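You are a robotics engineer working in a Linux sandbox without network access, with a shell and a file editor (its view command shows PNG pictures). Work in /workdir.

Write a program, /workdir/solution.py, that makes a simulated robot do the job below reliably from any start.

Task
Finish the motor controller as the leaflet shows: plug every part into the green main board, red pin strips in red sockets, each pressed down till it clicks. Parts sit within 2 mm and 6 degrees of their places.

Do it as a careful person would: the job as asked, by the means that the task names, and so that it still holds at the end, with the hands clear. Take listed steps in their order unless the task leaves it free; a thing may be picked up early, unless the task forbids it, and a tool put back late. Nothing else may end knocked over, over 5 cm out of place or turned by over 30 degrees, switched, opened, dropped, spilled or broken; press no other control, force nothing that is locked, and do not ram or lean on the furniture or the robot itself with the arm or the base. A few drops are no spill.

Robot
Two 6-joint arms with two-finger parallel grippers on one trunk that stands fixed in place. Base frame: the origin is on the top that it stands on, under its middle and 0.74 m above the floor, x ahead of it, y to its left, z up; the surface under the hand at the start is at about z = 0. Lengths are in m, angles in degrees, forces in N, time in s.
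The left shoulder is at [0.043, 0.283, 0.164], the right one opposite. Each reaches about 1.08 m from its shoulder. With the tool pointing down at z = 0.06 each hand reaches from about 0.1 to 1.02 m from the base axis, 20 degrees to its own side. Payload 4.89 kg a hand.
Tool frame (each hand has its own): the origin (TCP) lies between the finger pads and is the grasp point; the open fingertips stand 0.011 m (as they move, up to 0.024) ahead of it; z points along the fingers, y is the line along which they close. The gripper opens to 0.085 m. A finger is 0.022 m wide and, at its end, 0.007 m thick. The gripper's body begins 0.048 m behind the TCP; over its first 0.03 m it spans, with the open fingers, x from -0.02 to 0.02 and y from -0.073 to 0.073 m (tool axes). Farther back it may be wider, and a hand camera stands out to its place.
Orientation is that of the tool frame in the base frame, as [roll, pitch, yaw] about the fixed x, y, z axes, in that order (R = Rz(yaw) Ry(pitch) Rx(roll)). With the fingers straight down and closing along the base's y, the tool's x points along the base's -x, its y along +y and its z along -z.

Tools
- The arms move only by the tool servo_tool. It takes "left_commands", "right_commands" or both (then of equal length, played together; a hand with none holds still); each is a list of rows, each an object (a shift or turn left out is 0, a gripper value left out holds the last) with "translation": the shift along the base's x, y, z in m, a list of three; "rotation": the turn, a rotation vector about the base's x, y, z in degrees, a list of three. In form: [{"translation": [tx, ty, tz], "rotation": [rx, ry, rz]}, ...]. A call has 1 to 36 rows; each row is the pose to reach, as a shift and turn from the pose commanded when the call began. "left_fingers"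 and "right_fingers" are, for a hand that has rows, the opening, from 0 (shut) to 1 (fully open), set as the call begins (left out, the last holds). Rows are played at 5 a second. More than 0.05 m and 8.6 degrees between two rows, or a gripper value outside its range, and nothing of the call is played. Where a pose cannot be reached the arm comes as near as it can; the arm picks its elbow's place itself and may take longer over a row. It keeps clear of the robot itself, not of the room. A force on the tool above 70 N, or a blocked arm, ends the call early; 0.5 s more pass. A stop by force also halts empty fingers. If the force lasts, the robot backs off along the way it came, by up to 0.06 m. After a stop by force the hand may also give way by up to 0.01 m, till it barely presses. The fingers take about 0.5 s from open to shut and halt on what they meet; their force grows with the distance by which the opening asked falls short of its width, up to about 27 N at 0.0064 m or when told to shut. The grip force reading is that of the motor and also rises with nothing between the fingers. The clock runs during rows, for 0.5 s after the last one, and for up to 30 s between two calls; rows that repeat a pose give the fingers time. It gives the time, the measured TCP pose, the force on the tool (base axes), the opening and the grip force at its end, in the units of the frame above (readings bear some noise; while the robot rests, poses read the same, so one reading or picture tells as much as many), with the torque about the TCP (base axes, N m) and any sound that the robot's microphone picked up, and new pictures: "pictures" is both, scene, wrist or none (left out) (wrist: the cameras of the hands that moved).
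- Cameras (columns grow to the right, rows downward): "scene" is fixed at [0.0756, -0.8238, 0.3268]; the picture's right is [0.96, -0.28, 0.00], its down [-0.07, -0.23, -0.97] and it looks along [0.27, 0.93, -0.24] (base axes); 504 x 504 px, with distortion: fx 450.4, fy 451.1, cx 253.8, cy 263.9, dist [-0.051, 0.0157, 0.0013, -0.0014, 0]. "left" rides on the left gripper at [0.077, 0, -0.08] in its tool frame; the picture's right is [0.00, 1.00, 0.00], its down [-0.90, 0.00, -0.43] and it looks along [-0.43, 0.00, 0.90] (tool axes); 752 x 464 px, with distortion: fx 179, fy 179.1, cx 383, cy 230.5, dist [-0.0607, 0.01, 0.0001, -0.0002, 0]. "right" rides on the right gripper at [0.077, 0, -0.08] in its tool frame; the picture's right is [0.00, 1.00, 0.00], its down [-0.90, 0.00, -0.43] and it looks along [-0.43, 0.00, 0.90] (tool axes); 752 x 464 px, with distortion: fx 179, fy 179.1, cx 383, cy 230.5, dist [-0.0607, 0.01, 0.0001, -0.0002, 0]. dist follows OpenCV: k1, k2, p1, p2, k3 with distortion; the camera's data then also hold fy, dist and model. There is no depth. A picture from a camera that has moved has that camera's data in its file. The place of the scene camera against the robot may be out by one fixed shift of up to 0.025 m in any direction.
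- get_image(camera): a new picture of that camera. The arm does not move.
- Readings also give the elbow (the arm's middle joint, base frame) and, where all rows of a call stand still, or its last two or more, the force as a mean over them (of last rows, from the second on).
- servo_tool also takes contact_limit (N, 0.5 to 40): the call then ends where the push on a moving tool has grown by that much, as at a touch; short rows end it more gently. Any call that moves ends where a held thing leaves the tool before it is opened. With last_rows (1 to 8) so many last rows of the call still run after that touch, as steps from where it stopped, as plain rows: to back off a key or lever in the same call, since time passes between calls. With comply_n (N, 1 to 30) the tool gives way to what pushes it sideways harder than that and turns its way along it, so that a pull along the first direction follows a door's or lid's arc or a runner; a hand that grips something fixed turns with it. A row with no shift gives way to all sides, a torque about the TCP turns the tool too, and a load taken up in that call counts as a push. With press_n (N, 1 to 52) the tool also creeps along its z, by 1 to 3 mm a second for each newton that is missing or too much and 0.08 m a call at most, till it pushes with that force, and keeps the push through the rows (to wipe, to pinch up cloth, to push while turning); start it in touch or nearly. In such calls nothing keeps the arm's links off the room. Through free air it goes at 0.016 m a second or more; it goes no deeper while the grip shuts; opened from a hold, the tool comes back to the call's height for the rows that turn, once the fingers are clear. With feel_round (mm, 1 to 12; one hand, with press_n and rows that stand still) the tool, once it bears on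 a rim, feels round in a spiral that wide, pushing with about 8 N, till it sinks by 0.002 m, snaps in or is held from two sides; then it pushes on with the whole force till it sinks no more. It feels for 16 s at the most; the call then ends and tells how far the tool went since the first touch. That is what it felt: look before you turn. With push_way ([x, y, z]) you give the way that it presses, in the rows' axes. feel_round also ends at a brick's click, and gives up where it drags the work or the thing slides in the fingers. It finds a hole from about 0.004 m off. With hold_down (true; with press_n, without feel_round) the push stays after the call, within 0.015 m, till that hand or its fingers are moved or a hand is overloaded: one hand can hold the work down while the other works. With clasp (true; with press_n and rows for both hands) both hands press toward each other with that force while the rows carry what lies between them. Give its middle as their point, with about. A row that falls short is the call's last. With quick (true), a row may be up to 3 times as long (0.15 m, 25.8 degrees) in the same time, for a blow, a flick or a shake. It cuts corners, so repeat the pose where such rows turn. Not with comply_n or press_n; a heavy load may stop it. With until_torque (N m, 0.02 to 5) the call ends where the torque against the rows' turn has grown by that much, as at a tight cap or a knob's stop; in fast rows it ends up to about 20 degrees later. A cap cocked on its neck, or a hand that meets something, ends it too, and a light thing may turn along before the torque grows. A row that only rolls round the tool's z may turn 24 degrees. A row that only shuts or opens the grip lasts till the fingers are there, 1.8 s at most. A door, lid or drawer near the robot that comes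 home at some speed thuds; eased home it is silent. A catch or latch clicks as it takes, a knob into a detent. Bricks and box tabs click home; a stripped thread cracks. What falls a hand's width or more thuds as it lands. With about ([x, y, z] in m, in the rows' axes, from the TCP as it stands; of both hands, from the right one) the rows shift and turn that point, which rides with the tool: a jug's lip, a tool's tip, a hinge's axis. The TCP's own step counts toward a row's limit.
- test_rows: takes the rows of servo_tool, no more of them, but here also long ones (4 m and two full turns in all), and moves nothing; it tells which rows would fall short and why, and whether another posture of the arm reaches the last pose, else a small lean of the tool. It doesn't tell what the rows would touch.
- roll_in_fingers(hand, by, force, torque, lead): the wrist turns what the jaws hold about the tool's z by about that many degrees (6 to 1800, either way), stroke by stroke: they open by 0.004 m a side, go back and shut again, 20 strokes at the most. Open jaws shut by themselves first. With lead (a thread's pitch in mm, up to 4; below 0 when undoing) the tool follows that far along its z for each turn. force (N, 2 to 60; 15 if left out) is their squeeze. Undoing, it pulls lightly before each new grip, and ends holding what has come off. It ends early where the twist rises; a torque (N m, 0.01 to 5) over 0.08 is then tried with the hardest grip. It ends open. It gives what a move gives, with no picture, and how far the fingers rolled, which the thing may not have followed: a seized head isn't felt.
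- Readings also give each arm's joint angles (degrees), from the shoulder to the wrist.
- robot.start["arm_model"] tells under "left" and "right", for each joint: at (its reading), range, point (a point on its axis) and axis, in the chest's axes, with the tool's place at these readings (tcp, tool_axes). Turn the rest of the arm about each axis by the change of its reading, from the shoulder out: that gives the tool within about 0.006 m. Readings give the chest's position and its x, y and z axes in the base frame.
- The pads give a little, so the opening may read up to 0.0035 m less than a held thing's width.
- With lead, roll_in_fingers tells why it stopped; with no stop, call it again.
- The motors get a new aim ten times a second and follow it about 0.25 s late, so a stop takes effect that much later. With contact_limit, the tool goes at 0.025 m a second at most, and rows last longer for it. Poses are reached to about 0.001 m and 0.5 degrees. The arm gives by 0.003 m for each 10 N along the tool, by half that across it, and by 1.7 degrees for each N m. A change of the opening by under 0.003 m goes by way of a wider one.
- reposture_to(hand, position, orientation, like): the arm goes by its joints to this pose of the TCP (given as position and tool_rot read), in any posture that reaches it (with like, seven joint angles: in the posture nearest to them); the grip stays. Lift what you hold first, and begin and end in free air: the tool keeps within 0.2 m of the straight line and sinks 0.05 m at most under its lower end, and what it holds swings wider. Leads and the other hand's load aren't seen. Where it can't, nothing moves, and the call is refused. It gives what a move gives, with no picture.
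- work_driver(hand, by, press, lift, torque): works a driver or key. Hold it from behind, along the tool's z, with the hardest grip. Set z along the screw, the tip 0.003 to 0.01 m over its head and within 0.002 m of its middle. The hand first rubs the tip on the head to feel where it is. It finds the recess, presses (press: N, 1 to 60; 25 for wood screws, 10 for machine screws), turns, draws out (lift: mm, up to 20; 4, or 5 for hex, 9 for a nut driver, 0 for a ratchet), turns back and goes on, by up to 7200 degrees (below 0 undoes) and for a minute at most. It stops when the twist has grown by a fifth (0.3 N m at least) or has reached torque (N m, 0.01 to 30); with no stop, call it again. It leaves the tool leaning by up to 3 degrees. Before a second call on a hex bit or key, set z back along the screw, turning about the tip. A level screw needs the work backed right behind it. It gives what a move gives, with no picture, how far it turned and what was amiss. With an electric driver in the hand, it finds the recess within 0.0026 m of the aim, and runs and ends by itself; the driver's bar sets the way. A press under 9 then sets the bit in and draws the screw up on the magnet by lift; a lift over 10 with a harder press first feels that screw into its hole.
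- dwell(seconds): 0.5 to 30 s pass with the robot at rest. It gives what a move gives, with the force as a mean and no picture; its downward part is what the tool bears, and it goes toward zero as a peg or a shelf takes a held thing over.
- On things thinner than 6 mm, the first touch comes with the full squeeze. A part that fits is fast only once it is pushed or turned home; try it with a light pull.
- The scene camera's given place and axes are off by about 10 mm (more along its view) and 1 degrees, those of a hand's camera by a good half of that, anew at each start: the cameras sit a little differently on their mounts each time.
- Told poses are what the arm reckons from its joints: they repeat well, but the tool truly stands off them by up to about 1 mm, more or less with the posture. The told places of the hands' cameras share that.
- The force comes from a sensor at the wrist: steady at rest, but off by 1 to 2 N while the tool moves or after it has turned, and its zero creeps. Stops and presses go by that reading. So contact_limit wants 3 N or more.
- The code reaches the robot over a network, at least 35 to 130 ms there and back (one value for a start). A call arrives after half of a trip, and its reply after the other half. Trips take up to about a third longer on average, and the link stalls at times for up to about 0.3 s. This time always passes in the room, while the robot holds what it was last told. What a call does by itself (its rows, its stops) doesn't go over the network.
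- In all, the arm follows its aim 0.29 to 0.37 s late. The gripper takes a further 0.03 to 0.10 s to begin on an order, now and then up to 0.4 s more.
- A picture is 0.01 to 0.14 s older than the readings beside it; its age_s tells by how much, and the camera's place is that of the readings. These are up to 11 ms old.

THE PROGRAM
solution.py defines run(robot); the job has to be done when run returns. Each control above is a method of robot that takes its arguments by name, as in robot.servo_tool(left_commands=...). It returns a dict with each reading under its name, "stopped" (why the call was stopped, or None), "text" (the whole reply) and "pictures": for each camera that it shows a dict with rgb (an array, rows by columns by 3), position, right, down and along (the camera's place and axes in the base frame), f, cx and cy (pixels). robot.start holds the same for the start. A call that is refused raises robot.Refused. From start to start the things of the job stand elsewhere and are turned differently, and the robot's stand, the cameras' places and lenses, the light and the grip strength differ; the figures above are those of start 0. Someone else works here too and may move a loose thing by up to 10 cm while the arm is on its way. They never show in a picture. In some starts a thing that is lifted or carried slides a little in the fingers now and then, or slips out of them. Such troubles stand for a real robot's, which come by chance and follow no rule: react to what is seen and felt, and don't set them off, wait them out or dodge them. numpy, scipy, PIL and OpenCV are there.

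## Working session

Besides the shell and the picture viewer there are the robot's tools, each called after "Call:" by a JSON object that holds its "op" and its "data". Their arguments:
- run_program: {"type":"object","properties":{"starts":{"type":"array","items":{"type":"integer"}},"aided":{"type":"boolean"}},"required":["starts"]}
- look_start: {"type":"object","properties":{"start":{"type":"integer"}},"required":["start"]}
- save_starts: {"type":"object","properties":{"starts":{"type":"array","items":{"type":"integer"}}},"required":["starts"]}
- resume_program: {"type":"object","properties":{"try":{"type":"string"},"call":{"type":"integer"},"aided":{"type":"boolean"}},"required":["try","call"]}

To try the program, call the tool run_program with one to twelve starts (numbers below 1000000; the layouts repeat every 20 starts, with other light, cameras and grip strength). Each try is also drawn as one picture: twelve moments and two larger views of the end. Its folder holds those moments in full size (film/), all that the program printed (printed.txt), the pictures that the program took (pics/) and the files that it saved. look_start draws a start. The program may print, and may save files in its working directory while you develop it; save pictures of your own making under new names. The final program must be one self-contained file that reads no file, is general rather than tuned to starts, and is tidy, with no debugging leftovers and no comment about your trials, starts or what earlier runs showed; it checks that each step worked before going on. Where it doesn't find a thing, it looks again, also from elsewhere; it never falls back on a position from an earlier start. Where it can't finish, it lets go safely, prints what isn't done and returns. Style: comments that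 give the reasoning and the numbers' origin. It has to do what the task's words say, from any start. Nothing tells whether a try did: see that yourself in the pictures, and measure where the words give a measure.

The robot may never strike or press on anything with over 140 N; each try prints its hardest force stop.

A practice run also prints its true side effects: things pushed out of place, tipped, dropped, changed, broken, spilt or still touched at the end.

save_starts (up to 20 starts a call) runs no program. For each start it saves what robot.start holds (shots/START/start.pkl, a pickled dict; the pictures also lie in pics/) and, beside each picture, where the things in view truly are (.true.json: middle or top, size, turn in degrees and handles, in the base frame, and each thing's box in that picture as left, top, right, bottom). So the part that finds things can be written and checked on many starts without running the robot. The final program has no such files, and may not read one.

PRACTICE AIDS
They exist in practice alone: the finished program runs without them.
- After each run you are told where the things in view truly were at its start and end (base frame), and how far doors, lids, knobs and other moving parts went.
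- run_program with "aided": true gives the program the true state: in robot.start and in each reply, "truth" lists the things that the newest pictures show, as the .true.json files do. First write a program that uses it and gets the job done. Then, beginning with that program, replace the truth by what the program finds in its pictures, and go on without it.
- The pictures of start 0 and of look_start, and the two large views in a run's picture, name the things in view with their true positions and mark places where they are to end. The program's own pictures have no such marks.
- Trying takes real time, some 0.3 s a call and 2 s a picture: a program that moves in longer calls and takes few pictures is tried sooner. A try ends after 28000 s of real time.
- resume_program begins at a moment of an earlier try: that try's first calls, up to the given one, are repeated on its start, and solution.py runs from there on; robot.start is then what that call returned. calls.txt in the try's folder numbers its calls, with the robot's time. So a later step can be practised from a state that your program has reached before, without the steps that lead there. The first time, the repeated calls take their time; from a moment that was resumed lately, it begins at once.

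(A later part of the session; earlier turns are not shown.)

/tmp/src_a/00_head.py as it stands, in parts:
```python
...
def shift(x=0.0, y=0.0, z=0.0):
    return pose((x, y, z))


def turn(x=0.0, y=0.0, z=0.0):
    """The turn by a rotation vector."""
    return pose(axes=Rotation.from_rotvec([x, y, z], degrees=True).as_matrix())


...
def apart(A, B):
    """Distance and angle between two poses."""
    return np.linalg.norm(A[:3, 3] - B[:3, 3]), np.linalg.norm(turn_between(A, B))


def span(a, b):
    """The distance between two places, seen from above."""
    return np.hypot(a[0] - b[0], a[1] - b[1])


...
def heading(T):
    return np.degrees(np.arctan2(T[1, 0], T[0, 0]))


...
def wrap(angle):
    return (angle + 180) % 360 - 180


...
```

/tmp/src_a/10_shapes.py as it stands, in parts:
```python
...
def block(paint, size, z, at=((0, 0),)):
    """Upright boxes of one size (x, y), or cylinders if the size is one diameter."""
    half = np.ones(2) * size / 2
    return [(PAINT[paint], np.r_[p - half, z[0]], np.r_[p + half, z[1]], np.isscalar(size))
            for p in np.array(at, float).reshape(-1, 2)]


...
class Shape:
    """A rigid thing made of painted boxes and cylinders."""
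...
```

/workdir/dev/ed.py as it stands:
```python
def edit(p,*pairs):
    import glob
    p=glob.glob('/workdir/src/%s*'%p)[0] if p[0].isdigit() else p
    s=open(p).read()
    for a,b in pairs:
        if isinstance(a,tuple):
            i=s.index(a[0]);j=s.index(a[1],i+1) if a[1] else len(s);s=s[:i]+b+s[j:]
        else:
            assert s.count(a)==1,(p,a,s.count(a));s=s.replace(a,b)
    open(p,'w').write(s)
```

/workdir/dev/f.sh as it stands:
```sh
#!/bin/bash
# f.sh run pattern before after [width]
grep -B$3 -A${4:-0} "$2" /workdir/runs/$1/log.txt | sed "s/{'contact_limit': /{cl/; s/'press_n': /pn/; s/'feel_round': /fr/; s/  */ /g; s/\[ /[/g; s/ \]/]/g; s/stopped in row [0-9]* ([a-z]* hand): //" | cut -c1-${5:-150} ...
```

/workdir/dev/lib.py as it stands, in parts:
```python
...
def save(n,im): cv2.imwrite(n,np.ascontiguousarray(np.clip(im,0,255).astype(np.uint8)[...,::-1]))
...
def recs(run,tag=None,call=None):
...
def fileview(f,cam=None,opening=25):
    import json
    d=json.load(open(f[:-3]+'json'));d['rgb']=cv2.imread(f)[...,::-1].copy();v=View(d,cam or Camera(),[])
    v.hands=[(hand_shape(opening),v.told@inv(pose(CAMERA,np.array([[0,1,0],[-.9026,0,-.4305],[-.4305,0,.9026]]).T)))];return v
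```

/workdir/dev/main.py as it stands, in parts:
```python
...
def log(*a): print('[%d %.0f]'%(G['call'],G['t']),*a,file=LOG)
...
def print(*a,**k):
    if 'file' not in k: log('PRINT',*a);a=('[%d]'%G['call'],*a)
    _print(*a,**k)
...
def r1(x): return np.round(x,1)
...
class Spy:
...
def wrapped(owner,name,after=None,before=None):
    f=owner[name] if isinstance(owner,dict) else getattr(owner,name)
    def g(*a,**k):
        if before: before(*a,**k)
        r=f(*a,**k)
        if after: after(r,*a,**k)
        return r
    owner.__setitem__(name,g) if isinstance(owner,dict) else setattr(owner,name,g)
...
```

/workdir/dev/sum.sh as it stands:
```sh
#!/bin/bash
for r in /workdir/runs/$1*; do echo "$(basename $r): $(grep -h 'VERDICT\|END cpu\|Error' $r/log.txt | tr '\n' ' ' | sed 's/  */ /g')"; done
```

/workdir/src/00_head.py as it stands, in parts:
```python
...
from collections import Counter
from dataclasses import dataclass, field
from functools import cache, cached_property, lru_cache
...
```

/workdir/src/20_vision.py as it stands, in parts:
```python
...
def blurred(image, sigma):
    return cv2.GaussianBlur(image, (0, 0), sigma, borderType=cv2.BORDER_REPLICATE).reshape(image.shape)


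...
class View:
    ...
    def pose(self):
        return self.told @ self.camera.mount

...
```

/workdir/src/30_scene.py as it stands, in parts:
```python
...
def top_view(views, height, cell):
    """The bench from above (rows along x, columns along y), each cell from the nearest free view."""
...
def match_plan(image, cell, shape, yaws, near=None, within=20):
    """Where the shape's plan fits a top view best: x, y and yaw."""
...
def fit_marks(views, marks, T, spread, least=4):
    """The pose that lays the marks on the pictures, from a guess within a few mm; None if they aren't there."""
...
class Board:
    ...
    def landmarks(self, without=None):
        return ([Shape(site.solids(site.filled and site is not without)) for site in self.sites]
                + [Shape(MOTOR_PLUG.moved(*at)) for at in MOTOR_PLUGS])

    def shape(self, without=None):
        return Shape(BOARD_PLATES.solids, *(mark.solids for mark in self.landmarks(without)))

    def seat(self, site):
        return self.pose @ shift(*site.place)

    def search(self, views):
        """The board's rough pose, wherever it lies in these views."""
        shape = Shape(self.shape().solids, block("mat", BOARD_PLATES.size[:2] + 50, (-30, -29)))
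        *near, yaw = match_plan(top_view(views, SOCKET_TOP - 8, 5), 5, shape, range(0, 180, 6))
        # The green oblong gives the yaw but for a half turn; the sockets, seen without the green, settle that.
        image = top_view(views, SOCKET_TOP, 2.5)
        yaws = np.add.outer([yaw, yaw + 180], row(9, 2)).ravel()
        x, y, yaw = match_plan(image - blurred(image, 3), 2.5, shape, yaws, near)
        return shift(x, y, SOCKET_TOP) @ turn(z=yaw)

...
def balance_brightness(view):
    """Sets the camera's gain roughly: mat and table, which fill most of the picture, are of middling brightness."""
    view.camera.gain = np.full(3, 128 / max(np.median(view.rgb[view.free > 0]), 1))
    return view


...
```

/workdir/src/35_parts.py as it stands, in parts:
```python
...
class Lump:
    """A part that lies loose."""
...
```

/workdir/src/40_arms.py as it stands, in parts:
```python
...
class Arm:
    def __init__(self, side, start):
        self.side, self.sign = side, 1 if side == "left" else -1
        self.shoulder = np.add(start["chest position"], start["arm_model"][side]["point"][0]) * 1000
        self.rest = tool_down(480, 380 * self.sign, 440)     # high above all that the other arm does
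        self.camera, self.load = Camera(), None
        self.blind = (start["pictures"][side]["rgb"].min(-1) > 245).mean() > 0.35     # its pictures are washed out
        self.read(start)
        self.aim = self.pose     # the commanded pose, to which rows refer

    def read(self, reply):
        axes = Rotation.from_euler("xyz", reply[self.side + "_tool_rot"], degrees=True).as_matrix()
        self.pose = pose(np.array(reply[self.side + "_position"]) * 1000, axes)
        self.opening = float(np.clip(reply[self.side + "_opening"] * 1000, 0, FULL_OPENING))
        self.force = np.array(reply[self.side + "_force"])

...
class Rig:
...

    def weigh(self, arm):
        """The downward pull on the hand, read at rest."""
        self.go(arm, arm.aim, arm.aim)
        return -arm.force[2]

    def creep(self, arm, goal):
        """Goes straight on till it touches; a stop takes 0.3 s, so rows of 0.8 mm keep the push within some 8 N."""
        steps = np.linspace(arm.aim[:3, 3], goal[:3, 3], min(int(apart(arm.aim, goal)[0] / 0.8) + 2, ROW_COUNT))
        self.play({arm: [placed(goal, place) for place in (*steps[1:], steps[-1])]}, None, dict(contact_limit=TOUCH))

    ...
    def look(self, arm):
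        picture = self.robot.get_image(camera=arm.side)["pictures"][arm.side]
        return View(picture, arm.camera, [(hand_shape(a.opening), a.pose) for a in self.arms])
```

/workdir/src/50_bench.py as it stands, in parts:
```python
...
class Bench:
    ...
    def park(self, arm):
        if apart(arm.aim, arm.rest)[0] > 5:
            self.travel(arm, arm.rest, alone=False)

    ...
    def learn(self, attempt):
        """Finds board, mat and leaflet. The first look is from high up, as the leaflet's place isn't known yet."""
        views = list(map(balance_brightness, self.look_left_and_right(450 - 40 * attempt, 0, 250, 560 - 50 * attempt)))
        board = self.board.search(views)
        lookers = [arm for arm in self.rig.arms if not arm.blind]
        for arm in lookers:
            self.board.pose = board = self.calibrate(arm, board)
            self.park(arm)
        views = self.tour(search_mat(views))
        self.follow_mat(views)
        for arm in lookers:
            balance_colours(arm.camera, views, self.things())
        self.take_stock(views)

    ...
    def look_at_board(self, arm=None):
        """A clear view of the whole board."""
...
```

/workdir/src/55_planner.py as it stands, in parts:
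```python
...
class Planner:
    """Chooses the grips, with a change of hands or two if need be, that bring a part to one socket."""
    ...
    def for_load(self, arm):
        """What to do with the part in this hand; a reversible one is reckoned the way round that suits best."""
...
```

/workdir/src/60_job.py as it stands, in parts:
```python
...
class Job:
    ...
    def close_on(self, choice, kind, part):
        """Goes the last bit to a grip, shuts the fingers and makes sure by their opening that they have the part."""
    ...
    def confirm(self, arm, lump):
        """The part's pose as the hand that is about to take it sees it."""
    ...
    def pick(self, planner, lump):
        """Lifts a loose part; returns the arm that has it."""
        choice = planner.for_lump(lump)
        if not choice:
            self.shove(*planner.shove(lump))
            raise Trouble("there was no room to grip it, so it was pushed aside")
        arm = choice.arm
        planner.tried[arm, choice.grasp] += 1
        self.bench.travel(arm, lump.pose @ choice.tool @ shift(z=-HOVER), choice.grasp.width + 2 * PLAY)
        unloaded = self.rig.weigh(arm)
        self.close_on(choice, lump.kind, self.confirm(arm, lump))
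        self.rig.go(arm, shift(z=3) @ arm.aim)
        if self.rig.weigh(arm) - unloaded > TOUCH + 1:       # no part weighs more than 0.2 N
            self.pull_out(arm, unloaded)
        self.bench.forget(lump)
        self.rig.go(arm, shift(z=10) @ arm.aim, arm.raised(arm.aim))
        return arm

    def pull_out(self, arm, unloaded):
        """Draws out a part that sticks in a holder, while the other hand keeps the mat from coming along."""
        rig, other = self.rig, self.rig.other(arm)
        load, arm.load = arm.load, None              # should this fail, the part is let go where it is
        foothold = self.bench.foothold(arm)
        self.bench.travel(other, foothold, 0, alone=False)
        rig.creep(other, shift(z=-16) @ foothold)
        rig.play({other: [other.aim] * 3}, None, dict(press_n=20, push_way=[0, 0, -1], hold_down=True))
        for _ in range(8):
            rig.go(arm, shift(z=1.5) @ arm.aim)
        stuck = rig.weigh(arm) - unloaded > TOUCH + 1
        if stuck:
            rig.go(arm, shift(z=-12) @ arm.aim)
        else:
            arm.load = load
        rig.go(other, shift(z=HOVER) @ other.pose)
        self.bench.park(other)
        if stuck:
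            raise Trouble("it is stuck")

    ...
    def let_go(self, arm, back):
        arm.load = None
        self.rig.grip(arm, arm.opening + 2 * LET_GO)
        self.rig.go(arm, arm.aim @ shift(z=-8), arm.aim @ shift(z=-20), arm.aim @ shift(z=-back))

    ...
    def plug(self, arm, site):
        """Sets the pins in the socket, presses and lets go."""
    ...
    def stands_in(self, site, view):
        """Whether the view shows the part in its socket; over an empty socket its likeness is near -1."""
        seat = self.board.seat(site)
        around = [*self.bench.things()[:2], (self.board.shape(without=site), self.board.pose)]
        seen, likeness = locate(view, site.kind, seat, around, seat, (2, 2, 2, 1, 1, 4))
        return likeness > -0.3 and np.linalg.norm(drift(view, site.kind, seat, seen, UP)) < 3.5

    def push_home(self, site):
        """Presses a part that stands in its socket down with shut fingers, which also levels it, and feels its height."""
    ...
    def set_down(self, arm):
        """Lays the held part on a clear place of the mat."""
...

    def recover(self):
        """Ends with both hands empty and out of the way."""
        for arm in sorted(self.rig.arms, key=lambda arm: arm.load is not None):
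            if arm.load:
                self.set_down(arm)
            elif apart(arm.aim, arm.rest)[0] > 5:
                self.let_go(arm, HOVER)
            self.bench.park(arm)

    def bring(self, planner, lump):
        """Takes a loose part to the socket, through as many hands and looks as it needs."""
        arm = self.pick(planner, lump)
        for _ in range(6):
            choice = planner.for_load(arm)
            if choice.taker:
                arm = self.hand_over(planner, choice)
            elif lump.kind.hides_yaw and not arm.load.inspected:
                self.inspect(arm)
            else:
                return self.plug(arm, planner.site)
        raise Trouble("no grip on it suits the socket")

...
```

```bash
cd /workdir; dev/sum.sh 021; dev/f.sh 021_start27 "PRINT" 12 0 300 | head -40; dev/f.sh 021_start20 "is stuck" 8; grep -n "" runs/021_start20/calls.txt | sed -n 137,145p | cut -c1-200
```

```text
021_start11: [439 839] VERDICT ok [439 839] END cpu 81 s, mem 257 MB 
021_start12: [469 837] VERDICT ok [469 837] END cpu 89 s, mem 258 MB 
021_start13: [471 916] VERDICT ['buzzer [1.3 0.6 0.4] y-28 t0'] [471 916] END cpu 98 s, mem 281 MB 
021_start14: [60 114] VERDICT ['stepper driver [145. 99.4 -18.6] y-98 t0', 'stepper driver [144.3 59.4 -18.6] y-98 t0', 'stepper driver [ 32.6 122.4 -18.6] y-129 t0', 'stepper driver [ 31.9 82.4 -18.6] y-129 t0', 'processor board [173.9 255. -19.1] y-54 t0', 'radio module [ 158.8 -132.9 -18.6] y14 t0', 'relay [ 22. -289.9 -18.6] y-23 t0', 'red blade fuse [229. 119.7 -26.4] y74 t86', 'yellow blade fuse [ 221.3 -152.3 -26.4] y0 t86', 'buzzer [ -31.3 -209.3 -18.6] y89 t0', 'terminal block [194.1 -30.3 -19. ] y-21 t0'] [60 114] END cpu 25 s, mem 207 MB 
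021_start19: [469 872] VERDICT ['stepper driver [ 0. -2. 0.4] y0 t0'] [469 872] END cpu 95 s, mem 257 MB 
021_start20: [665 1222] VERDICT ['stepper driver [-0.9 1.8 0.4] y0 t0'] [665 1222] END cpu 138 s, mem 310 MB 
021_start27: [694 1011] VERDICT ['radio module [174.6 -70.7 -18.6] y-97 t180', 'relay [258. 92.4 -18.6] y-54 t0', 'red blade fuse [ 125.3 -325.6 -26.4] y51 t86', 'yellow blade fuse [ 197.8 -250. -26.4] y6 t86', 'buzzer [ 72.4 -164.8 -18.6] y-17 t0', 'terminal block [ 195. -270.7 -19. ] y168 t0'] [694 1011] END cpu 132 s, mem 282 MB 
[93 167] l {pn30} [308.3 60.3 71.7] F [-6.9, 5.1, 30.1] op 0.0 
[95 170] home 72.5
[95 170] FILL stepper driver (np.float64(20.0), np.int64(33))
[101 177] identify [443.1 35.9 15.] steppe like 0.67 [441.9 36.2 14.] h33.2 l0.0 TRUE d[0.1 -0.2 0.5] y34 t0
[101 177] identify [486.9 59.7 15.] radio like 0.75 [486.7 57.7 14.] h63.9 l0.0 TRUE d[0.3 -0.7 0.5] y64 t0
[101 177] for_lump Lx9/0[0. 1.6 7.6] (-1.0)
[104 191] confirm like 0.76 [0.3 0.1 0.] [-0. 0. 0.4] TRUE d[0.1 -0.2 0.5] y34 t0 h33 l0
[105 194] l {cl5} [441.6 37.9 46.1] F [-0.1, 0.3, 0.1] op 16.9 
[106 195] l [441.6 37.9 46.1] F [-0.1, -0.4, -0.2] op 9.1 
[109 201] r [411.3 -67.6 35.4] F [1.3, 1.9, -1.2] op 0.0 
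[110 204] r {cl4} [411.9 -68.1 29.2] F [0.0, 0.0, 0.1] op 0.0 ['TOUCH']
[111 205] r {pn20} [411.9 -68.3 28.8] F [-2.4, -3.8, 20.5] op 0.0 
[123 222] PRINT stepper driver: it is stuck
[138 239] board [283.2 90.2 33.3] h-171.4 l0.1
[138 239] stock 13 mat [376. 139.4 -0.1] h-89.1 l0.0 leaf [574. 126. 0.] h0.0 l60.0
[145 252] identify [442.9 37.7 14.9] steppe like 0.72 [442.8 36.3 13.9] h32.8 l0.0 TRUE d[0.2 -0.3 0.6] y34 t0
[145 252] identify [487.1 57.4 14.9] radio like 0.74 [486.9 57.7 13.9] h63.9 l0.0 TRUE d[0.1 0.3 0.5] y64 t0
[145 252] for_lump Rx9/0[0. 1.6 7.6] (-1.0)
[149 270] confirm like 0.72 [0.6 0.2 0.] [-0. 0. 1.2] TRUE d[0.2 -0.3 0.6] y34 t0 h33 l0
[150 272] r {cl5} [442.7 38.1 47.1] F [0.0, -0.1, -0.2] op 16.9 
[151 274] r [442.7 38.1 47.1] F [0.0, -0.4, -0.3] op 9.1 
[154 278] for_load Rx9/0[0. 1.8 8.7] (-0.1)
[155 281] r [360.9 45. 106.5] F [1.8, -2.2, -2.7] op 0.0 ['the held thing left the tool']
[155 281] PRINT stepper driver: the stepper driver slipped out of the fingers
[170 297] board [283.3 89.5 32.9] h-171.3 l0.2
[170 297] stock 12 mat [376.2 140.1 -0.1] h-89.0 l0.0 leaf [574. 128. 0.] h0.0 l60.0
[177 311] identify [412.9 40. 14.9] steppe like 0.71 [409.8 35.6 16.5] h-133.6 l106.6 TRUE d[0.2 0.3 -0.2] y-133 t106
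[177 311] for_lump Ly20/90[0.9 0. -2.4] > Rx9/15[-0. -4.7 10.7] (-5.2)
[180 318] confirm like 0.79 [-0.1 0.2 0.] [0. 0. 0.8] TRUE d[0.2 0.3 -0.2] y-133 t106 h-134 l107
[181 320] l {cl5} [413.1 38.9 39.7] F [0.2, 0.3, 0.5] op 28.9 
[182 322] l [413.1 38.9 39.7] F [0.1, 0.0, 0.0] op 20.3 
[185 326] for_load Ly20/90[0.8 0. -2.3] > Rx9/15[-0. -4.7 10.7] (-2.5)
[186 331] l [438.6 59.2 97.] F [-0.1, -1.7, -2.0] op 0.0 ['the held thing left the tool']
[186 331] PRINT stepper driver: the stepper driver slipped out of the fingers
--
[294 518] l {cl4} [330.6 101.6 61.3] F [0.3, 0.0, 0.9] op 0.0 ['TOUCH']
[295 520] l {pn30} [330.6 101.5 60.8] F [-6.8, 5.1, 30.6] op 0.0 
[297 522] home 62.3
[297 522] FILL radio module (14, -5)
[303 528] identify [487.8 57.6 14.9] radio like 0.72 [486.9 57.7 13.9] h64.3 l0.0 TRUE d[0.1 0.3 0.5] y64 t0
[133 251] identify [460.2 252.4 15.] steppe like 0.73 [459.6 251.2 14.] h95.0 l0.0 TRUE d[0.4 -0.2 0.5] y95 t0
[133 251] for_lump Ly9/0[0. 1.5 7.6] (-1.6)
[136 260] confirm like 0.69 [0.3 0.3 0.] [0. -0. 0.] TRUE d[0.4 -0.2 0.5] y95 t0 h95 l0
[137 263] l {cl5} [458.6 251.5 46.] F [0.3, 0.1, 0.8] op 16.8 
[138 264] l [458.6 251.5 46.] F [0.2, 0.0, 0.2] op 9.5 
[141 272] r [353.4 190.9 34.8] F [-5.7, -1.2, -10.8] op 0.0 
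[142 274] r {cl4} [353.5 190.8 29.4] F [0.1, 0.1, 1.1] op 0.0 ['TOUCH']
[143 276] r {pn20} [353.5 190.6 29.] F [-3.2, -2.4, 20.4] op 0.0 
[155 294] PRINT stepper driver: it is stuck
--
[401 745] for_lump Rx19/90[-0. -2. -2.8] > Ly4/15[4. -0. 8.6] (-5.0)
[404 753] confirm like 0.80 [0.4 0.2 0.] [0. -0. -0.3] TRUE d[0.6 -0.6 -0.] y-19 t86 h-18 l87
[405 756] r {cl5} [337.4 -146.9 32.7] F [-0.7, -0.4, 1.5] op 26.9 
[406 757] r {cl4} [337.4 -146.9 32.7] F [0.0, 0.0, 0.6] op 26.9 ['TOUCH']
[407 758] r [337.3 -147. 33.4] F [0.0, -0.2, 2.0] op 18.9 
[410 765] l [366.6 -56.5 35.] F [-1.7, 0.0, -4.1] op 0.0 
[411 768] l {cl4} [366.8 -56.6 29.2] F [0.3, -0.6, 0.9] op 0.0 ['TOUCH']
[412 769] l {pn20} [366.8 -56.2 28.7] F [-3.6, 0.3, 21.8] op 0.0 
[424 787] PRINT red blade fuse: it is stuck
--
[531 993] identify [331.2 -233.5 14.9] buzzer like 0.91 [327.9 -233.9 13.9] h-162.9 l0.0 TRUE d[0.1 -1.1 0.6] y93 t0
[531 993] for_lump Rx14/0[1.5 2.6 1.5] (-0.8)
[534 1001] confirm like 0.84 [-0.1 0.3 0.] [0. 0. 0.4] TRUE d[0.1 -1.1 0.6] y93 t0 h-163 l0
[535 1003] r {cl5} [327. -236.7 40.] F [0.2, 0.6, -0.2] op 21.7 
[536 1005] r [327. -236.8 40.] F [0.2, 0.0, -0.1] op 13.6 
[539 1012] l [356.5 -160.9 34.8] F [0.7, -1.7, 3.5] op 0.0 
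[540 1015] l {cl4} [356.8 -161.1 29.1] F [-0.2, -0.7, 0.9] op 0.0 ['TOUCH']
[541 1016] l {pn20} [356.7 -160.8 28.6] F [-2.8, 2.1, 20.8] op 0.0 
[553 1034] PRINT buzzer: it is stuck

137:137 262.9 s servo_tool
138:138 264.3 s servo_tool
139:139 265.5 s servo_tool
140:140 266.9 s servo_tool
141:141 271.5 s servo_tool
142:142 274.3 s servo_tool
143:143 275.7 s servo_tool
144:144 276.9 s servo_tool
145:145 278.1 s servo_tool
```

```bash
cd /workdir && grep -n -m1 -B9 -A12 "hand out of reach" runs/021_start27/log.txt | sed 's/  */ /g' | cut -c1-270; head -8 runs/021_start14/log.txt
```

```text
145-[372 659] PRINT radio module: the radio module slipped out of the fingers
146-[387 676] board [283.5 90.5 33.1] h-171.3 l0.2
147-[387 676] stock 14 mat [376.4 140. -0.2] h-89.0 l0.0 leaf [574. 130. 0.] h0.0 l60.0
148-[394 689] identify [444.2 42.1 14.8] radio like 0.57 [441.2 42.2 20. ] h-88.9 l80.1 TRUE d[-0.2 -0.7 -0.1] y-88 t85
149-[394 689] for_lump Ly24/45[ 6.8 -0. -0.5] (-3.4)
150-[397 702] confirm like 0.57 [0.7 1.1 0. ] [0. 0.1 1.2] TRUE d[-0.2 -0.7 -0.1] y-88 t85 h-89 l80
151-[398 704] l {'contact_limit': 5} [442.5 28.8 33.5] F [-0.2, 1.3, 2.0] op 32.0 
152-[399 706] l {'contact_limit': 4} [442.5 28.8 33.5] F [0.1, 0.6, 0.9] op 32.0 ['stopped in row 4 (left hand): TOUCH']
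153-[400 707] l [442.5 28.4 34. ] F [-0.5, 1.1, 3.2] op 23.9 
154:[403 712] r [ 386. -149.8 215.4] F [3.3, -2.1, -3.9] op 0.0 ['right hand out of reach, approached as far as the arm can: row 9 (row 9: the arm would meet the other arm; short by 0.033 m and 3.0 degrees)']
155-[403 712] PRINT radio module: a pose was out of reach
156-[405 715] l [443.5 20.7 47.8] F [-0.1, 0.3, 0.0] op 28.1 ['left hand out of reach, approached as far as the arm can: row 2 (row 2: the arm would meet the other arm; short by 0.006 m and 0.0 degrees)']
157-[405 715] PRINT radio module: a pose was out of reach
158-[407 717] l [443.5 20.7 47.8] F [-0.4, 0.2, -0.2] op 32.0 ['left hand out of reach, approached as far as the arm can: row 1 (row 1: the arm would meet the other arm; short by 0.008 m and 0.0 degrees)']
159-[407 717] PRINT radio module: a pose was out of reach
160-[409 719] l [443.5 20.7 47.7] F [-0.2, 0.4, -0.7] op 35.9 ['left hand out of reach, approached as far as the arm can: row 1 (row 1: the arm would meet the other arm; short by 0.008 m and 0.0 degrees)']
161-[409 719] PRINT radio module: a pose was out of reach
162-[411 722] l [443.5 20.7 47.7] F [-0.3, 0.2, -0.7] op 40.0 ['left hand out of reach, approached as far as the arm can: row 1 (row 1: the arm would meet the other arm; short by 0.008 m and 0.0 degrees)']
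163-[411 722] PRINT radio module: a pose was out of reach
164-[411 722] FILL relay (60, -5)
165-[413 724] l [443.5 20.7 47.7] F [0.0, 0.2, -0.9] op 43.9 ['left hand out of reach, approached as far as the arm can: row 1 (row 1: the arm would meet the other arm; short by 0.008 m and 0.0 degrees)']
166-[413 724] PRINT relay: a pose was out of reach
[14 25] PRINT first look: the main board wasn't found
[28 52] PRINT first look: the main board wasn't found
[42 78] PRINT first look: the main board wasn't found
[56 107] PRINT first look: the main board wasn't found
[59 114] PRINT Not plugged in: stepper driver, stepper driver, stepper driver, stepper driver, processor board, radio module, relay, red blade fuse, yellow blade fuse, buzzer, terminal block
[60 114] VERDICT ['stepper driver [145.   99.4 -18.6] y-98 t0', 'stepper driver [144.3  59.4 -18.6] y-98 t0', 'stepper driver [ 32.6 122.4 -18.6] y-129 t0', 'stepper driver [ 31.9  82.4 -18.6] y-129 t0', 'processor board [173.9 255.  -19.1] y-54 t0', 'radio module [ 158.8 -132.9  -18.6] y14 t0', 'relay [  22.  -289.9  -18.6] y-23 t0', 'red blade fuse [229.  119.7 -26.4] y74 t86', 'yellow blade fuse [ 221.3 -152.3  -26.4] y0 t86', 'buzzer [ -31.3 -209.3  -18.6] y89 t0', 'terminal block [194.1 -30.3 -19. ] y-21 t0']
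[60 114] END cpu 25 s, mem 207 MB
```

```bash
cd /workdir && cat > dev/t15.py <<'E'
exec(open('/workdir/dev/lib.py').read())
F=sorted(glob.glob('runs/021_start14/pics/*.png'))[3:9];print(F)
V=[balance_brightness(fileview(f)) for f in F]
b=Board();T=b.search(V[:2]);print(T[:3,3],heading(T))
for v in V[2:]:
    T=b.search([v]);s=fit_marks([v],b.landmarks(),T,(10,10,8,1,1,5));print(v.pose[:3,3],T[:3,3],heading(T),s is not None)
save('/tmp/a.png',np.vstack([np.hstack([cv2.resize(v.rgb,(564,348)) for v in vv]) for vv in (V[:2],V[2:4])]))
E
python3 dev/t15.py
```

```text
['runs/021_start14/pics/002_left.png', 'runs/021_start14/pics/003_right.png', 'runs/021_start14/pics/007_left.png', 'runs/021_start14/pics/010_left.png', 'runs/021_start14/pics/012_left.png', 'runs/021_start14/pics/015_left.png']
[252.5  17.5  33.1] 86.0
[262.4  44.6 167.5] [240.  -15.   33.1] -91.99999999999999 False
[281.   14.  190.2] [265.    5.   33.1] 80.0 False
[201.4 -38.8 167.7] [230.   12.5  33.1] -90.00000000000001 False
[207.7 101.6 177.5] [250.    7.5  33.1] 82.0 True
```

View /tmp/a.png

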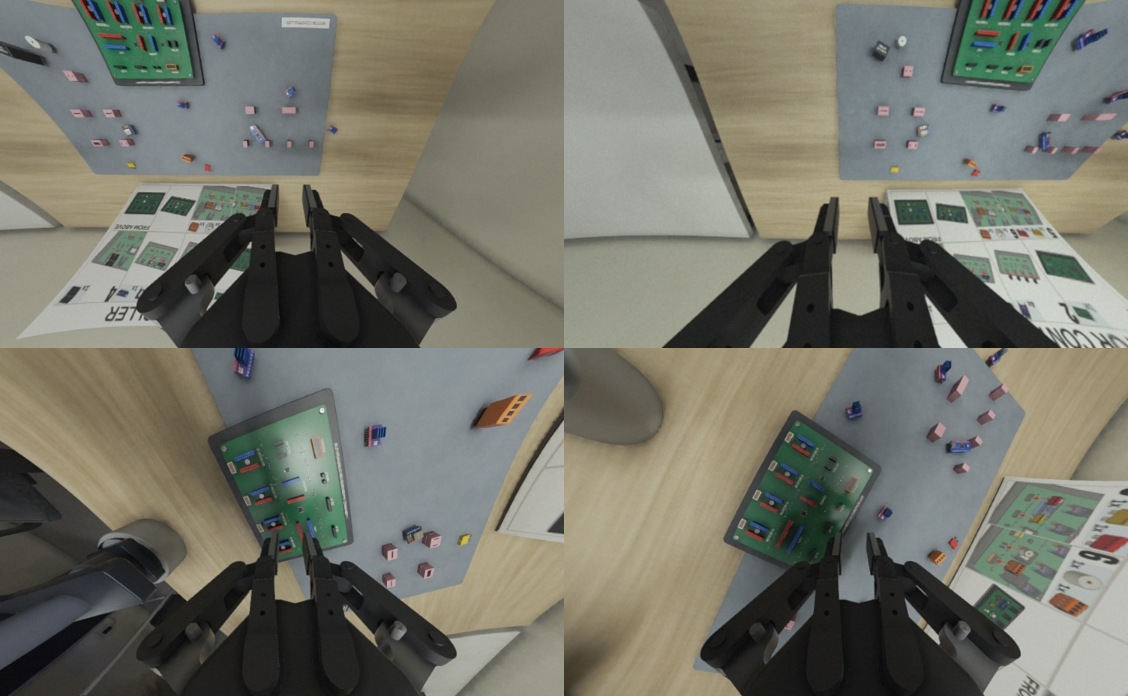

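```bash
cd /workdir && cat > /tmp/e.py <<'E'
exec(open('dev/ed.py').read())
edit('30',
(('        shape = Shape(self.shape().solids, block("mat"','        return shift(x, y, SOCKET_TOP)'),'''        image = top_view(views, SOCKET_TOP - 8, 5)
        # Each cell votes for or against green, whatever its brightness; one that no view shows abstains.
        greenness = -(image @ np.float32([0, 1, 0.7])) / (image[..., 0] + 0.05)
        votes = np.clip(greenness / 0.1 - 1, -1, 1) * (image != PAINT_TINTS[PAINT["mat"]]).any(-1)
        outline = Shape(block("mat", (210, 154), (0, 1)), block("green", (180, 124), (1, 2)))
        contrast = PAINT_TINTS[PAINT["green"]] - PAINT_TINTS[PAINT["mat"]]
        *near, yaw = match_plan(votes[..., None] * contrast, 5, outline, range(0, 180, 5))
        # The green oblong gives the yaw but for a half turn; the sockets, seen without the green, settle that.
        image = top_view(views, SOCKET_TOP, 2.5)
        yaws = np.add.outer([yaw, yaw + 180], row(9, 2)).ravel()
        x, y, yaw = match_plan(image - blurred(image, 3), 2.5, self.shape(), yaws, near)
'''))
E
cat > dev/t19.py <<'E'
exec(open('/workdir/dev/lib.py').read())
n=0;bad=[]
def one(tag,V,T0,b):
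    global n;n+=1;T=b.search(V);e=(span(T[:3,3],T0[:3,3]),wrap(heading(T)-heading(T0)))
    if e[0]>(12 if '14' in tag else 6) or abs(e[1])>3.5: bad.append((tag,np.round(e)))
for f in sorted(glob.glob('runs/021_start14/pics/*.png'))[3:14]:
    one(f[9:],[balance_brightness(fileview(f))],shift(250,0)@turn(z=89),Board())
for r in sorted(glob.glob('runs/02[01]*')):
    for c,a,tr in recs(r[5:],'cal'):
        for v,T in a[0][::2]: one('%s %d'%(r[5:],v.number),[v],T,Board())
    for i,(c,a,tr) in enumerate(recs(r[5:],'board')):
        if i%6 or c>700: continue
        b=Board()
        for s,f in zip(b.sites,a[2]): s.filled=f
        one('%s b%d'%(r[5:],c),a[0],a[1],b)
print(n,len(bad),bad)
E
python3 dev/t19.py > /tmp/o1 & sleep 4; python3 /tmp/e.py; python3 dev/t19.py; wait; cat /tmp/o1
```

```text
146 5 [('start14/pics/002_left.png', array([21.,  1.])), ('start14/pics/012_left.png', array([ 6., -7.])), ('start14/pics/015_left.png', array([ 8., -7.])), ('start14/pics/017_left.png', array([ 2., -8.])), ('start14/pics/020_left.png', array([18., -1.]))]
146 19 [('start14/pics/002_left.png', array([21.,  1.])), ('start14/pics/007_left.png', array([ 18., 179.])), ('start14/pics/010_left.png', array([16., -9.])), ('start14/pics/012_left.png', array([  24., -179.])), ('start14/pics/015_left.png', array([ 8., -7.])), ('start14/pics/017_left.png', array([  27., -179.])), ('start14/pics/020_left.png', array([18., -1.])), ('start14/pics/025_left.png', array([ 22., 179.])), ('start14/pics/027_left.png', array([18.,  9.])), ('020_start16 b295', array([39., -1.])), ('020_start2 b314', array([41.,  2.])), ('020_start4 b461', array([  83., -177.])), ('020_start4 b608', array([ 36., -91.])), ('020_start5 b363', array([38.,  1.])), ('021_start11 b418', array([ 7., -7.])), ('021_start19 b230',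 array([  9., -10.])), ('021_start19 b340', array([41.,  2.])), ('021_start27 b201', array([ 7., -7.])), ('021_start27 b287', array([ 7., -7.]))]
```

```bash
cd /workdir && cat > /tmp/e.py <<'E'
exec(open('dev/ed.py').read())
edit('30',('range(0, 180, 5))','range(0, 180, 3))'),('row(9, 2)).ravel()','row(5, 1.5)).ravel()'))
edit('40',(('    def weigh(','    def creep('),''))
edit('60',('''        unloaded = self.rig.weigh(arm)
        self.close_on(choice, lump.kind, self.confirm(arm, lump))
''','''        self.close_on(choice, lump.kind, self.confirm(arm, lump))
        unloaded = min(arm.force[2], 0)              # more than 0 is the tips' push on the ground
'''),
('if self.rig.weigh(arm) - unloaded > TOUCH + 1:       # no','if unloaded - arm.force[2] > TOUCH + 1:      # no'),
('stuck = rig.weigh(arm) - unloaded > TOUCH + 1','stuck = unloaded - arm.force[2] > TOUCH + 1'),
(('    def recover(','    def bring('),'''    def clear(self, arm):
        if arm.load:
            self.set_down(arm)
        elif apart(arm.aim, arm.rest)[0] > 5:
            self.let_go(arm, HOVER)
        self.bench.park(arm)

    def recover(self):
        """Ends with both hands empty and out of the way."""
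        arms = sorted(self.rig.arms, key=lambda arm: (arm.load is not None, -arm.aim[2, 3]))
        for arm in arms:
            try:
                self.clear(arm)
            except Trouble:      # it may be hemmed in by the other arm: it gives way, and has its turn again below
                with suppress(Trouble):
                    self.rig.go(arm, shift(z=40) @ arm.aim, shift(0, 60 * arm.sign, 70) @ arm.aim)
        for arm in arms:
            self.clear(arm)

'''))
edit('00',('from dataclasses','from contextlib import suppress\nfrom dataclasses'))
E
python3 /tmp/e.py; python3 dev/t19.py; dev/f.sh 021_start13 "FILL buzzer" 0 20;  dev/f.sh 021_start20 "PRINT red.*fingers" 6; grep -B12 "home" runs/021_start19/log.txt | sed -n 28,41p | sed 's/  */ /g' | cut -c1-180
```

```text
146 4 [('start14/pics/002_left.png', array([21., -2.])), ('start14/pics/017_left.png', array([ 24., 178.])), ('start14/pics/020_left.png', array([21., -0.])), ('start14/pics/025_left.png', array([ 8., -8.]))]
[373 743] FILL buzzer (17, -42)
[380 754] identify [508.5 -93. 15.] buzzer like 0.91 [503.7 -93.2 14.] h99.2 l0.0 TRUE d[0.3 0.2 0.5] y38 t0
[380 754] for_lump Rx14/0[2.3 -3.9 1.5] (-0.7)
[383 763] confirm like 0.91 [0.1 -0. 0.] [-0. -0. 0.1] TRUE d[0.3 0.2 0.5] y38 t0 h99 l0
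[384 765] r {cl5} [507.3 -90.4 39.7] F [-0.1, 0.6, -0.3] op 22.0 
[385 767] r [507.3 -90.4 39.8] F [-0.5, 0.4, -0.1] op 14.0 
[388 771] for_load Rx14/0[2.3 -3.9 1.4] (-0.2)
[390 780] l [387.5 124.9 110.9] F [-2.7, -1.3, 0.1] op 0.0 
[402 791] yaw -61
[402 791] for_load Ry14/0[-4.5 -0.1 1.4] (-0.3)
[405 799] board [237.7 -88.8 33.5] h-124.0 l0.2
[407 801] board [237.8 -88.4 33.3] h-124.0 l0.1
[409 806] r {cl4} [196.4 -74.9 64.4] F [-0.2, 0.3, 0.7] op 14.0 ['TOUCH']
[410 809] r {pn12, fr2.5} [196.5 -74.5 59.1] F [0.5, 0.3, 2.9] op 14.0 ['the right tool went since the first touch: [0.0006, 0.0, -0.0043]', 'heard: s
[413 813] r [193.4 -79. 97.6] F [0.0, -0.4, -0.2] op 0.0 
[414 815] r {cl5} [193.4 -79. 76.1] F [-0.4, 0.7, 0.2] op 0.0 
[415 818] r {cl4} [193.2 -78.9 68.6] F [0.0, -0.3, 0.8] op 0.0 ['TOUCH']
[416 820] r {pn30} [192.4 -78.5 66.7] F [-8.8, -6.9, 29.1] op 0.0 
[418 822] home 68.1
[418 822] FILL terminal block (50, -42)
[424 829] identify [341.1 -307.7 15.] termin like 0.73 [337.2 -310.5 14.] h72.9 l0.0 TRUE d[-0.2 0.5 0.2] y73 t0

[373 700] identify [334.4 -160.2 15.] red bl like 0.79 [335. -153.8 9.9] h-3.7 l86.6 TRUE d[0.2 -0.9 -0.1] y-4 t86
[373 700] for_lump Rx19/90[-0. -2. -2.7] > Ly4/15[4. -0. 8.6] (-5.0)
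[376 708] confirm like 0.72 [-0.3 -0.1 0.] [0. -0. -1.] TRUE d[0.2 -0.9 -0.1] y-4 t86 h-4 l87
[377 711] r {cl5} [334.6 -150.4 32.5] F [-0.4, -0.2, 0.1] op 27.3 
[378 712] r {cl4} [334.7 -150.2 32.6] F [-0.3, 0.5, 0.6] op 27.3 ['TOUCH']
[379 713] r [335.3 -149.7 35.9] F [-3.4, -2.4, 11.0] op 0.0 
[379 713] PRINT red blade fuse: the fingers didn't get it as planned

--
[109 199] confirm like 0.70 [-0. -1.4 0. ] [-0. 0. 1.] TRUE d[-0.2 0.7 0.5] y52 t0 h51 l0
[110 202] r {'contact_limit': 5} [200.9 88.7 46.3] F [0.1, -0.4, -0.3] op 16.7 
[111 203] r [200.9 88.7 46.5] F [0.1, -0.2, 0.6] op 9.2 
[114 207] for_load Rx9/0[-0. 1.5 8. ] (-0.1)
[116 212] board [329.9 79.1 33.1] h-89.8 l0.1
[118 213] board [330. 79. 33.2] h-89.9 l0.1
[120 217] r {'contact_limit': 4} [364.3 59. 71.5] F [-0.1, -0.5, 0.6] op 9.2 ['stopped in row 8 (right hand): TOUCH']
[121 222] r {'press_n': 12, 'feel_round': 2.5} [362.5 57.8 66.1] F [-0.3, 0.1, 0.7] op 8.8 ['the right tool went since the first touch: [-0.0019, -0.0013, -0.0051]', 'heard: snap',
[124 226] r [363.2 59.2 102. ] F [0.2, -0.3, -0.3] op 0.0 
[125 228] r {'contact_limit': 5} [363.3 59.1 80.3] F [-0.1, 0.1, 0.0] op 0.0 
[126 231] r {'contact_limit': 4} [363.1 59.1 72.6] F [0.0, 0.0, 0.5] op 0.0 ['stopped in row 12 (right hand): TOUCH']
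[127 232] r {'press_n': 30} [363.5 59.6 71.9] F [-5.7, -5.6, 29.2] op 0.0 
[129 235] home 70.1
```

```bash
cd /workdir && cat > dev/fin.py <<'E'
import re,glob,sys,numpy as np
for f in sorted(sum((glob.glob('/workdir/runs/%s*/log.txt'%a) for a in sys.argv[1:]),[])):
    L=[l for l in open(f) if 'stands_in' in l][-11:]
    if len(L)==11:
        print(f[14:-8].ljust(12),' '.join('%4.1f,%4.1f'%tuple(np.array(re.search(r'like \S+ \[(.*?)\]',l)[1].split(),float)[:2]) for l in L))
E
python3 dev/fin.py 02; grep -h "since the first touch" runs/02*/log.txt | wc -l;  cat > dev/t15.py <<'E'
import re,glob,collections
D=collections.defaultdict(list);N=collections.Counter()
for f in sorted(glob.glob('runs/01[68]*/log.txt')+glob.glob('runs/02*/log.txt')):
    for l in open(f):
        if 'FILL' in l: kind=l.split('FILL')[1].split()[0];N[kind]+=1
        m=re.search(r'first touch: \[(.*?)\]',l)
        if m:
            d=[float(x)*1e3 for x in m[1].split(',')];D[kind].append('%.1f%s'%((d[0]**2+d[1]**2)**.5,'' if 'snap' in l else '!'))
for k in D: print(k,N[k],' '.join(sorted(D[k])))
E
python3 dev/t15.py
```

```text
020_start16   0.0,-0.2 -0.0, 0.0  0.1,-0.1 -0.1,-0.1  0.1,-0.1 -0.0,-0.1  0.1, 0.5 -0.2, 0.1  0.0,-0.1  0.1,-0.1  0.0,-0.2
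020_start17  -0.0, 0.1  0.1, 0.1  0.1,-0.0 -0.1,-0.2 -0.0,-0.0  0.2, 0.1  0.1, 0.3  0.1,-0.1 -0.1,-0.2 -0.1,-0.0  0.1,-0.1
020_start18   0.0, 0.1  0.0, 0.1 -0.0, 0.0 -0.0, 0.0  0.2,-0.0  0.1,-0.0 -0.1,-0.1 -1.0,-0.0 -0.5,-0.0 -0.0, 0.2  0.2,-0.2
020_start2    0.0, 0.0  0.1, 0.0  0.2,-0.2  0.1, 0.0  0.1, 0.0 -0.3, 0.1 -0.1, 0.2 -0.1,-0.0  0.2,-0.1 -0.1, 0.0  0.2,-0.1
020_start3    0.0,-0.2 -0.0,-0.3 -0.0, 0.0  0.1,-0.0  0.2,-0.2  0.2,-0.1 -0.1, 0.3 -0.3,-0.0  0.0,-0.1 -0.0,-0.0  0.1,-0.1
020_start4    0.1,-0.0  0.1,-0.0  0.2, 0.0  0.1,-0.1 -0.0,-0.1  0.1,-0.0 -0.5, 0.3  0.1,-0.1 -0.6,-0.1 -0.0,-0.0  0.2,-0.1
020_start5   -0.1, 0.1  0.1,-0.1  0.0,-0.0  0.0,-0.0  0.0,-0.1  0.1, 0.2 -0.3, 0.1  0.2,-0.1 -0.4,-0.1 -0.0,-0.0  0.1,-0.1
021_start11  -0.0,-0.1 -0.0,-0.1  0.0,-0.1  0.0,-0.0 -0.2,-0.1 -0.0,-0.2 -0.0, 0.2  0.1, 0.0  0.4, 0.0 -0.2,-0.0  0.2,-0.2
021_start12   0.0, 0.0  0.1,-0.1  0.0, 0.2  0.0, 0.1  0.1,-0.1  0.1, 0.2 -0.1,-0.1  0.4,-0.0 -0.6,-0.2 -0.0, 0.2 -0.0,-0.1
021_start13   0.1, 0.1  0.4,-0.3  0.1, 0.1  0.0,-0.0 -0.1,-0.0  0.1, 0.3 -0.2, 0.3  0.2,-0.2 -0.0,-0.2 -1.4, 0.3  0.0,-0.1
021_start19   0.0, 0.1  0.0,-0.1  1.7,-0.0  0.0,-0.1 -0.1,-0.1  0.1, 0.0 -0.3, 0.2  0.2,-0.1 -0.3, 0.1 -0.1,-0.0  0.2,-0.1
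021_start20   1.8, 0.8 -0.1,-0.1 -0.0, 0.1  0.0, 0.1  0.1,-0.2  0.2, 0.2 -0.1,-0.1 -0.6,-0.1 -0.6,-0.1 -0.0, 0.2 -0.0,-0.2
85
stepper 92 0.1 0.2 0.2 0.2 0.2 0.2 0.2 0.2 0.3 0.4 0.4 0.4 0.4 0.4 0.4 0.4 0.5 0.5 0.5 0.6 0.6 0.6 0.6 0.7 0.8 0.8 0.9 1.0 1.0 1.2 1.2 1.6 1.7 1.9 1.9 2.1 2.2 2.3 2.6 2.8 3.2 5.3!
radio 27 0.1 0.2 0.2 0.3! 0.4 0.4! 0.5 0.6 0.6 0.6! 0.6! 0.6! 0.7! 0.7! 0.7! 0.8! 0.9 1.2 1.4 1.9 2.3
relay 25 0.8! 1.1! 1.3! 1.5! 1.6 1.9! 2.0! 2.0! 2.1! 2.2! 2.2! 2.2! 2.3 2.5! 2.7! 2.7! 2.7! 2.8! 3.3! 3.4! 3.4! 3.6! 3.8!
buzzer 27 0.2 0.2 0.4 0.4 0.5 0.5 0.6 0.6 0.6 1.0 1.1 1.1
terminal 25 0.2 0.2 0.6 0.8 1.2 1.2 1.3 1.3! 1.4 1.7 1.9
processor 23 0.0 0.1 0.2! 0.4 0.5 0.8 1.1 1.1! 1.8! 1.8!
red 25 0.1 0.1 0.2 0.3 0.3 0.4 0.4 0.7 0.7 0.9 0.9 0.9 1.0 1.1 1.1 1.3 1.3 1.6 1.8 5.5!
yellow 25 0.1 0.1 0.2 0.2 0.3 0.4 0.4 0.4 0.4 0.6 0.8 1.0 1.0 1.1 1.2 1.3 1.7
```

```bash
cd /workdir && cat > dev/exp.py <<'E'
exec(open('/workdir/dev/main.py').read())
def run(robot):
    job=Job(Spy(robot));b=job.bench;S=job.board.sites
    job.recover()
    for s in S[:2]: s.filled=True
    b.learn(0)
    s=S[2];job.stands_in(s,b.look_at_board())
    wrapped(Rig,'play',lambda r,rig,p,*a:log('   F',*[(a.side[0],r1(a.pose[:3,3]),a.force,r1(a.opening)) for a in rig.arms]))
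    lump=Lump(s.kind,job.board.seat(s)@shift(1.7),0.3);p=Planner(b,s)
    try:
        arm=job.pick(p,lump);p.for_load(arm);job.plug(arm,s);job.push_home(s)
    except Trouble as t: print(t);job.recover()
    job.stands_in(s,b.look_at_board())
E
echo "exec(open('/workdir/dev/exp.py').read())" > solution.py
```

```text
(no output)
```

Call:
{"op": "resume_program", "data": {"try": "021_start19", "call": 129, "aided": true}}

```text
start 19: the program crashed; ended at 235 s after 0 calls; force stops 0; side effects: none; picture: runs/022_start19/film.png
truly, at the start (base frame, m): green main board middle [0.33, 0.08, 0.021], turned -90.0 degrees; purple stepper driver middle [0.35, 0.408, 0.019], turned 15.0 degrees; purple stepper driver middle [0.202, 0.09, 0.019], turned 52.0 degrees; purple stepper driver middle [0.253, 0.225, 0.019], turned 88.0 degrees; purple stepper driver middle [0.443, -0.113, 0.019], turned -12.0 degrees; blue processor board middle [0.356, 0.448, 0.007], turned -16.0 degrees; black radio module middle [0.483, 0.14, 0.015], turned 58.0 degrees; black relay middle [0.166, -0.014, 0.024], turned 117.0 degrees; red blade fuse middle [0.271, -0.218, 0.01], turned 94.0 degrees; yellow blade fuse middle [0.481, -0.019, 0.01], turned -118.0 degrees; orange terminal block middle [0.478, -0.134, 0.019], turned -121.0 degrees; white buzzer middle [0.297, -0.175, 0.017], turned 159.0 degrees; motor controller leaflet middle [0.62, 0.08, 0.133], turned -90.0 degrees; grey work mat middle [0.325, 0.08, 0.013], turned -90.0 degrees
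truly, at the end (base frame, m): green main board middle [0.33, 0.08, 0.021], turned -90.0 degrees; purple stepper driver middle [0.35, 0.408, 0.019], turned 15.0 degrees; purple stepper driver middle [0.363, 0.058, 0.038], turned -90.0 degrees; purple stepper driver middle [0.363, 0.14, 0.038], turned -90.0 degrees; purple stepper driver middle [0.363, 0.1, 0.038], turned -90.0 degrees; blue processor board middle [0.356, 0.448, 0.007], turned -16.0 degrees; black radio module middle [0.483, 0.14, 0.015], turned 58.0 degrees; black relay middle [0.166, -0.014, 0.024], turned 117.0 degrees; red blade fuse middle [0.271, -0.218, 0.01], turned 94.0 degrees; yellow blade fuse middle [0.481, -0.019, 0.01], turned -118.0 degrees; orange terminal block middle [0.478, -0.134, 0.019], turned -121.0 degrees; white buzzer middle [0.297, -0.175, 0.017], turned 159.0 degrees; grey work mat middle [0.325, 0.08, 0.013], turned -90.0 degrees; motor controller leaflet middle [0.62, 0.08, 0.133], turned -90.0 degrees
Traceback (most recent call last):
  File "<string>", line 3, in run
  File "/workdir/src/60_job.py", line 13, in __init__
    self.rig = Rig(robot)
               ~~~^^^^^^^
  File "/workdir/src/40_arms.py", line 96, in __init__
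    self.arms = [Arm(side, robot.start) for side in ("left", "right")]
                 ~~~^^^^^^^^^^^^^^^^^^^
  File "/workdir/src/40_arms.py", line 31, in __init__
    self.blind = (start["pictures"][side]["rgb"].min(-1) > 245).mean() > 0.35     # its pictures are washed out
                  ~~~~~~~~~~~~~~~~~^^^^^^
KeyError: 'left'
```

```bash
cd /workdir && cat > /tmp/e.py <<'E'
exec(open('dev/ed.py').read())
edit('40',(('        self.blind = (start','        self.read(start)'),"        self.blind = False       # whether its pictures are too washed out to be of use\n"))
edit('50',('''        views = list(map(balance_brightness''','''        whites = [(self.rig.look(arm).rgb.min(-1) > 245).mean() for arm in self.rig.arms]
        for arm, white in zip(self.rig.arms, whites):
            arm.blind = white > max(0.4 - 0.1 * attempt, min(whites))
        views = list(map(balance_brightness'''))
E
python3 /tmp/e.py
```

```text
(no output)
```

Call:
{"op": "resume_program", "data": {"try": "021_start19", "call": 129, "aided": true}}

```text
start 19: the program ran to its end; ended at 353 s after 70 calls; force stops 0; side effects: none; picture: runs/023_start19/film.png
truly, at the start (base frame, m): green main board middle [0.33, 0.08, 0.021], turned -90.0 degrees; purple stepper driver middle [0.35, 0.408, 0.019], turned 15.0 degrees; purple stepper driver middle [0.202, 0.09, 0.019], turned 52.0 degrees; purple stepper driver middle [0.253, 0.225, 0.019], turned 88.0 degrees; purple stepper driver middle [0.443, -0.113, 0.019], turned -12.0 degrees; blue processor board middle [0.356, 0.448, 0.007], turned -16.0 degrees; black radio module middle [0.483, 0.14, 0.015], turned 58.0 degrees; black relay middle [0.166, -0.014, 0.024], turned 117.0 degrees;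 red blade fuse middle [0.271, -0.218, 0.01], turned 94.0 degrees; yellow blade fuse middle [0.481, -0.019, 0.01], turned -118.0 degrees; orange terminal block middle [0.478, -0.134, 0.019], turned -121.0 degrees; white buzzer middle [0.297, -0.175, 0.017], turned 159.0 degrees; motor controller leaflet middle [0.62, 0.08, 0.133], turned -90.0 degrees; grey work mat middle [0.325, 0.08, 0.013], turned -90.0 degrees
truly, at the end (base frame, m): green main board middle [0.33, 0.08, 0.021], turned -90.0 degrees; purple stepper driver middle [0.35, 0.408, 0.019], turned 15.0 degrees; purple stepper driver middle [0.363, 0.06, 0.038], turned -90.0 degrees; purple stepper driver middle [0.363, 0.14, 0.038], turned -90.0 degrees; purple stepper driver middle [0.363, 0.1, 0.038], turned -90.0 degrees; blue processor board middle [0.356, 0.448, 0.007], turned -16.0 degrees; black radio module middle [0.483, 0.14, 0.015], turned 58.0 degrees; black relay middle [0.166, -0.014, 0.024], turned 117.0 degrees; red blade fuse middle [0.271, -0.218, 0.01], turned 94.0 degrees; yellow blade fuse middle [0.481, -0.019, 0.01], turned -118.0 degrees; orange terminal block middle [0.478, -0.134, 0.019], turned -121.0 degrees; white buzzer middle [0.297, -0.175, 0.017], turned 159.0 degrees; grey work mat middle [0.325, 0.08, 0.013], turned -90.0 degrees; motor controller leaflet middle [0.62, 0.08, 0.133], turned -90.0 degrees
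```

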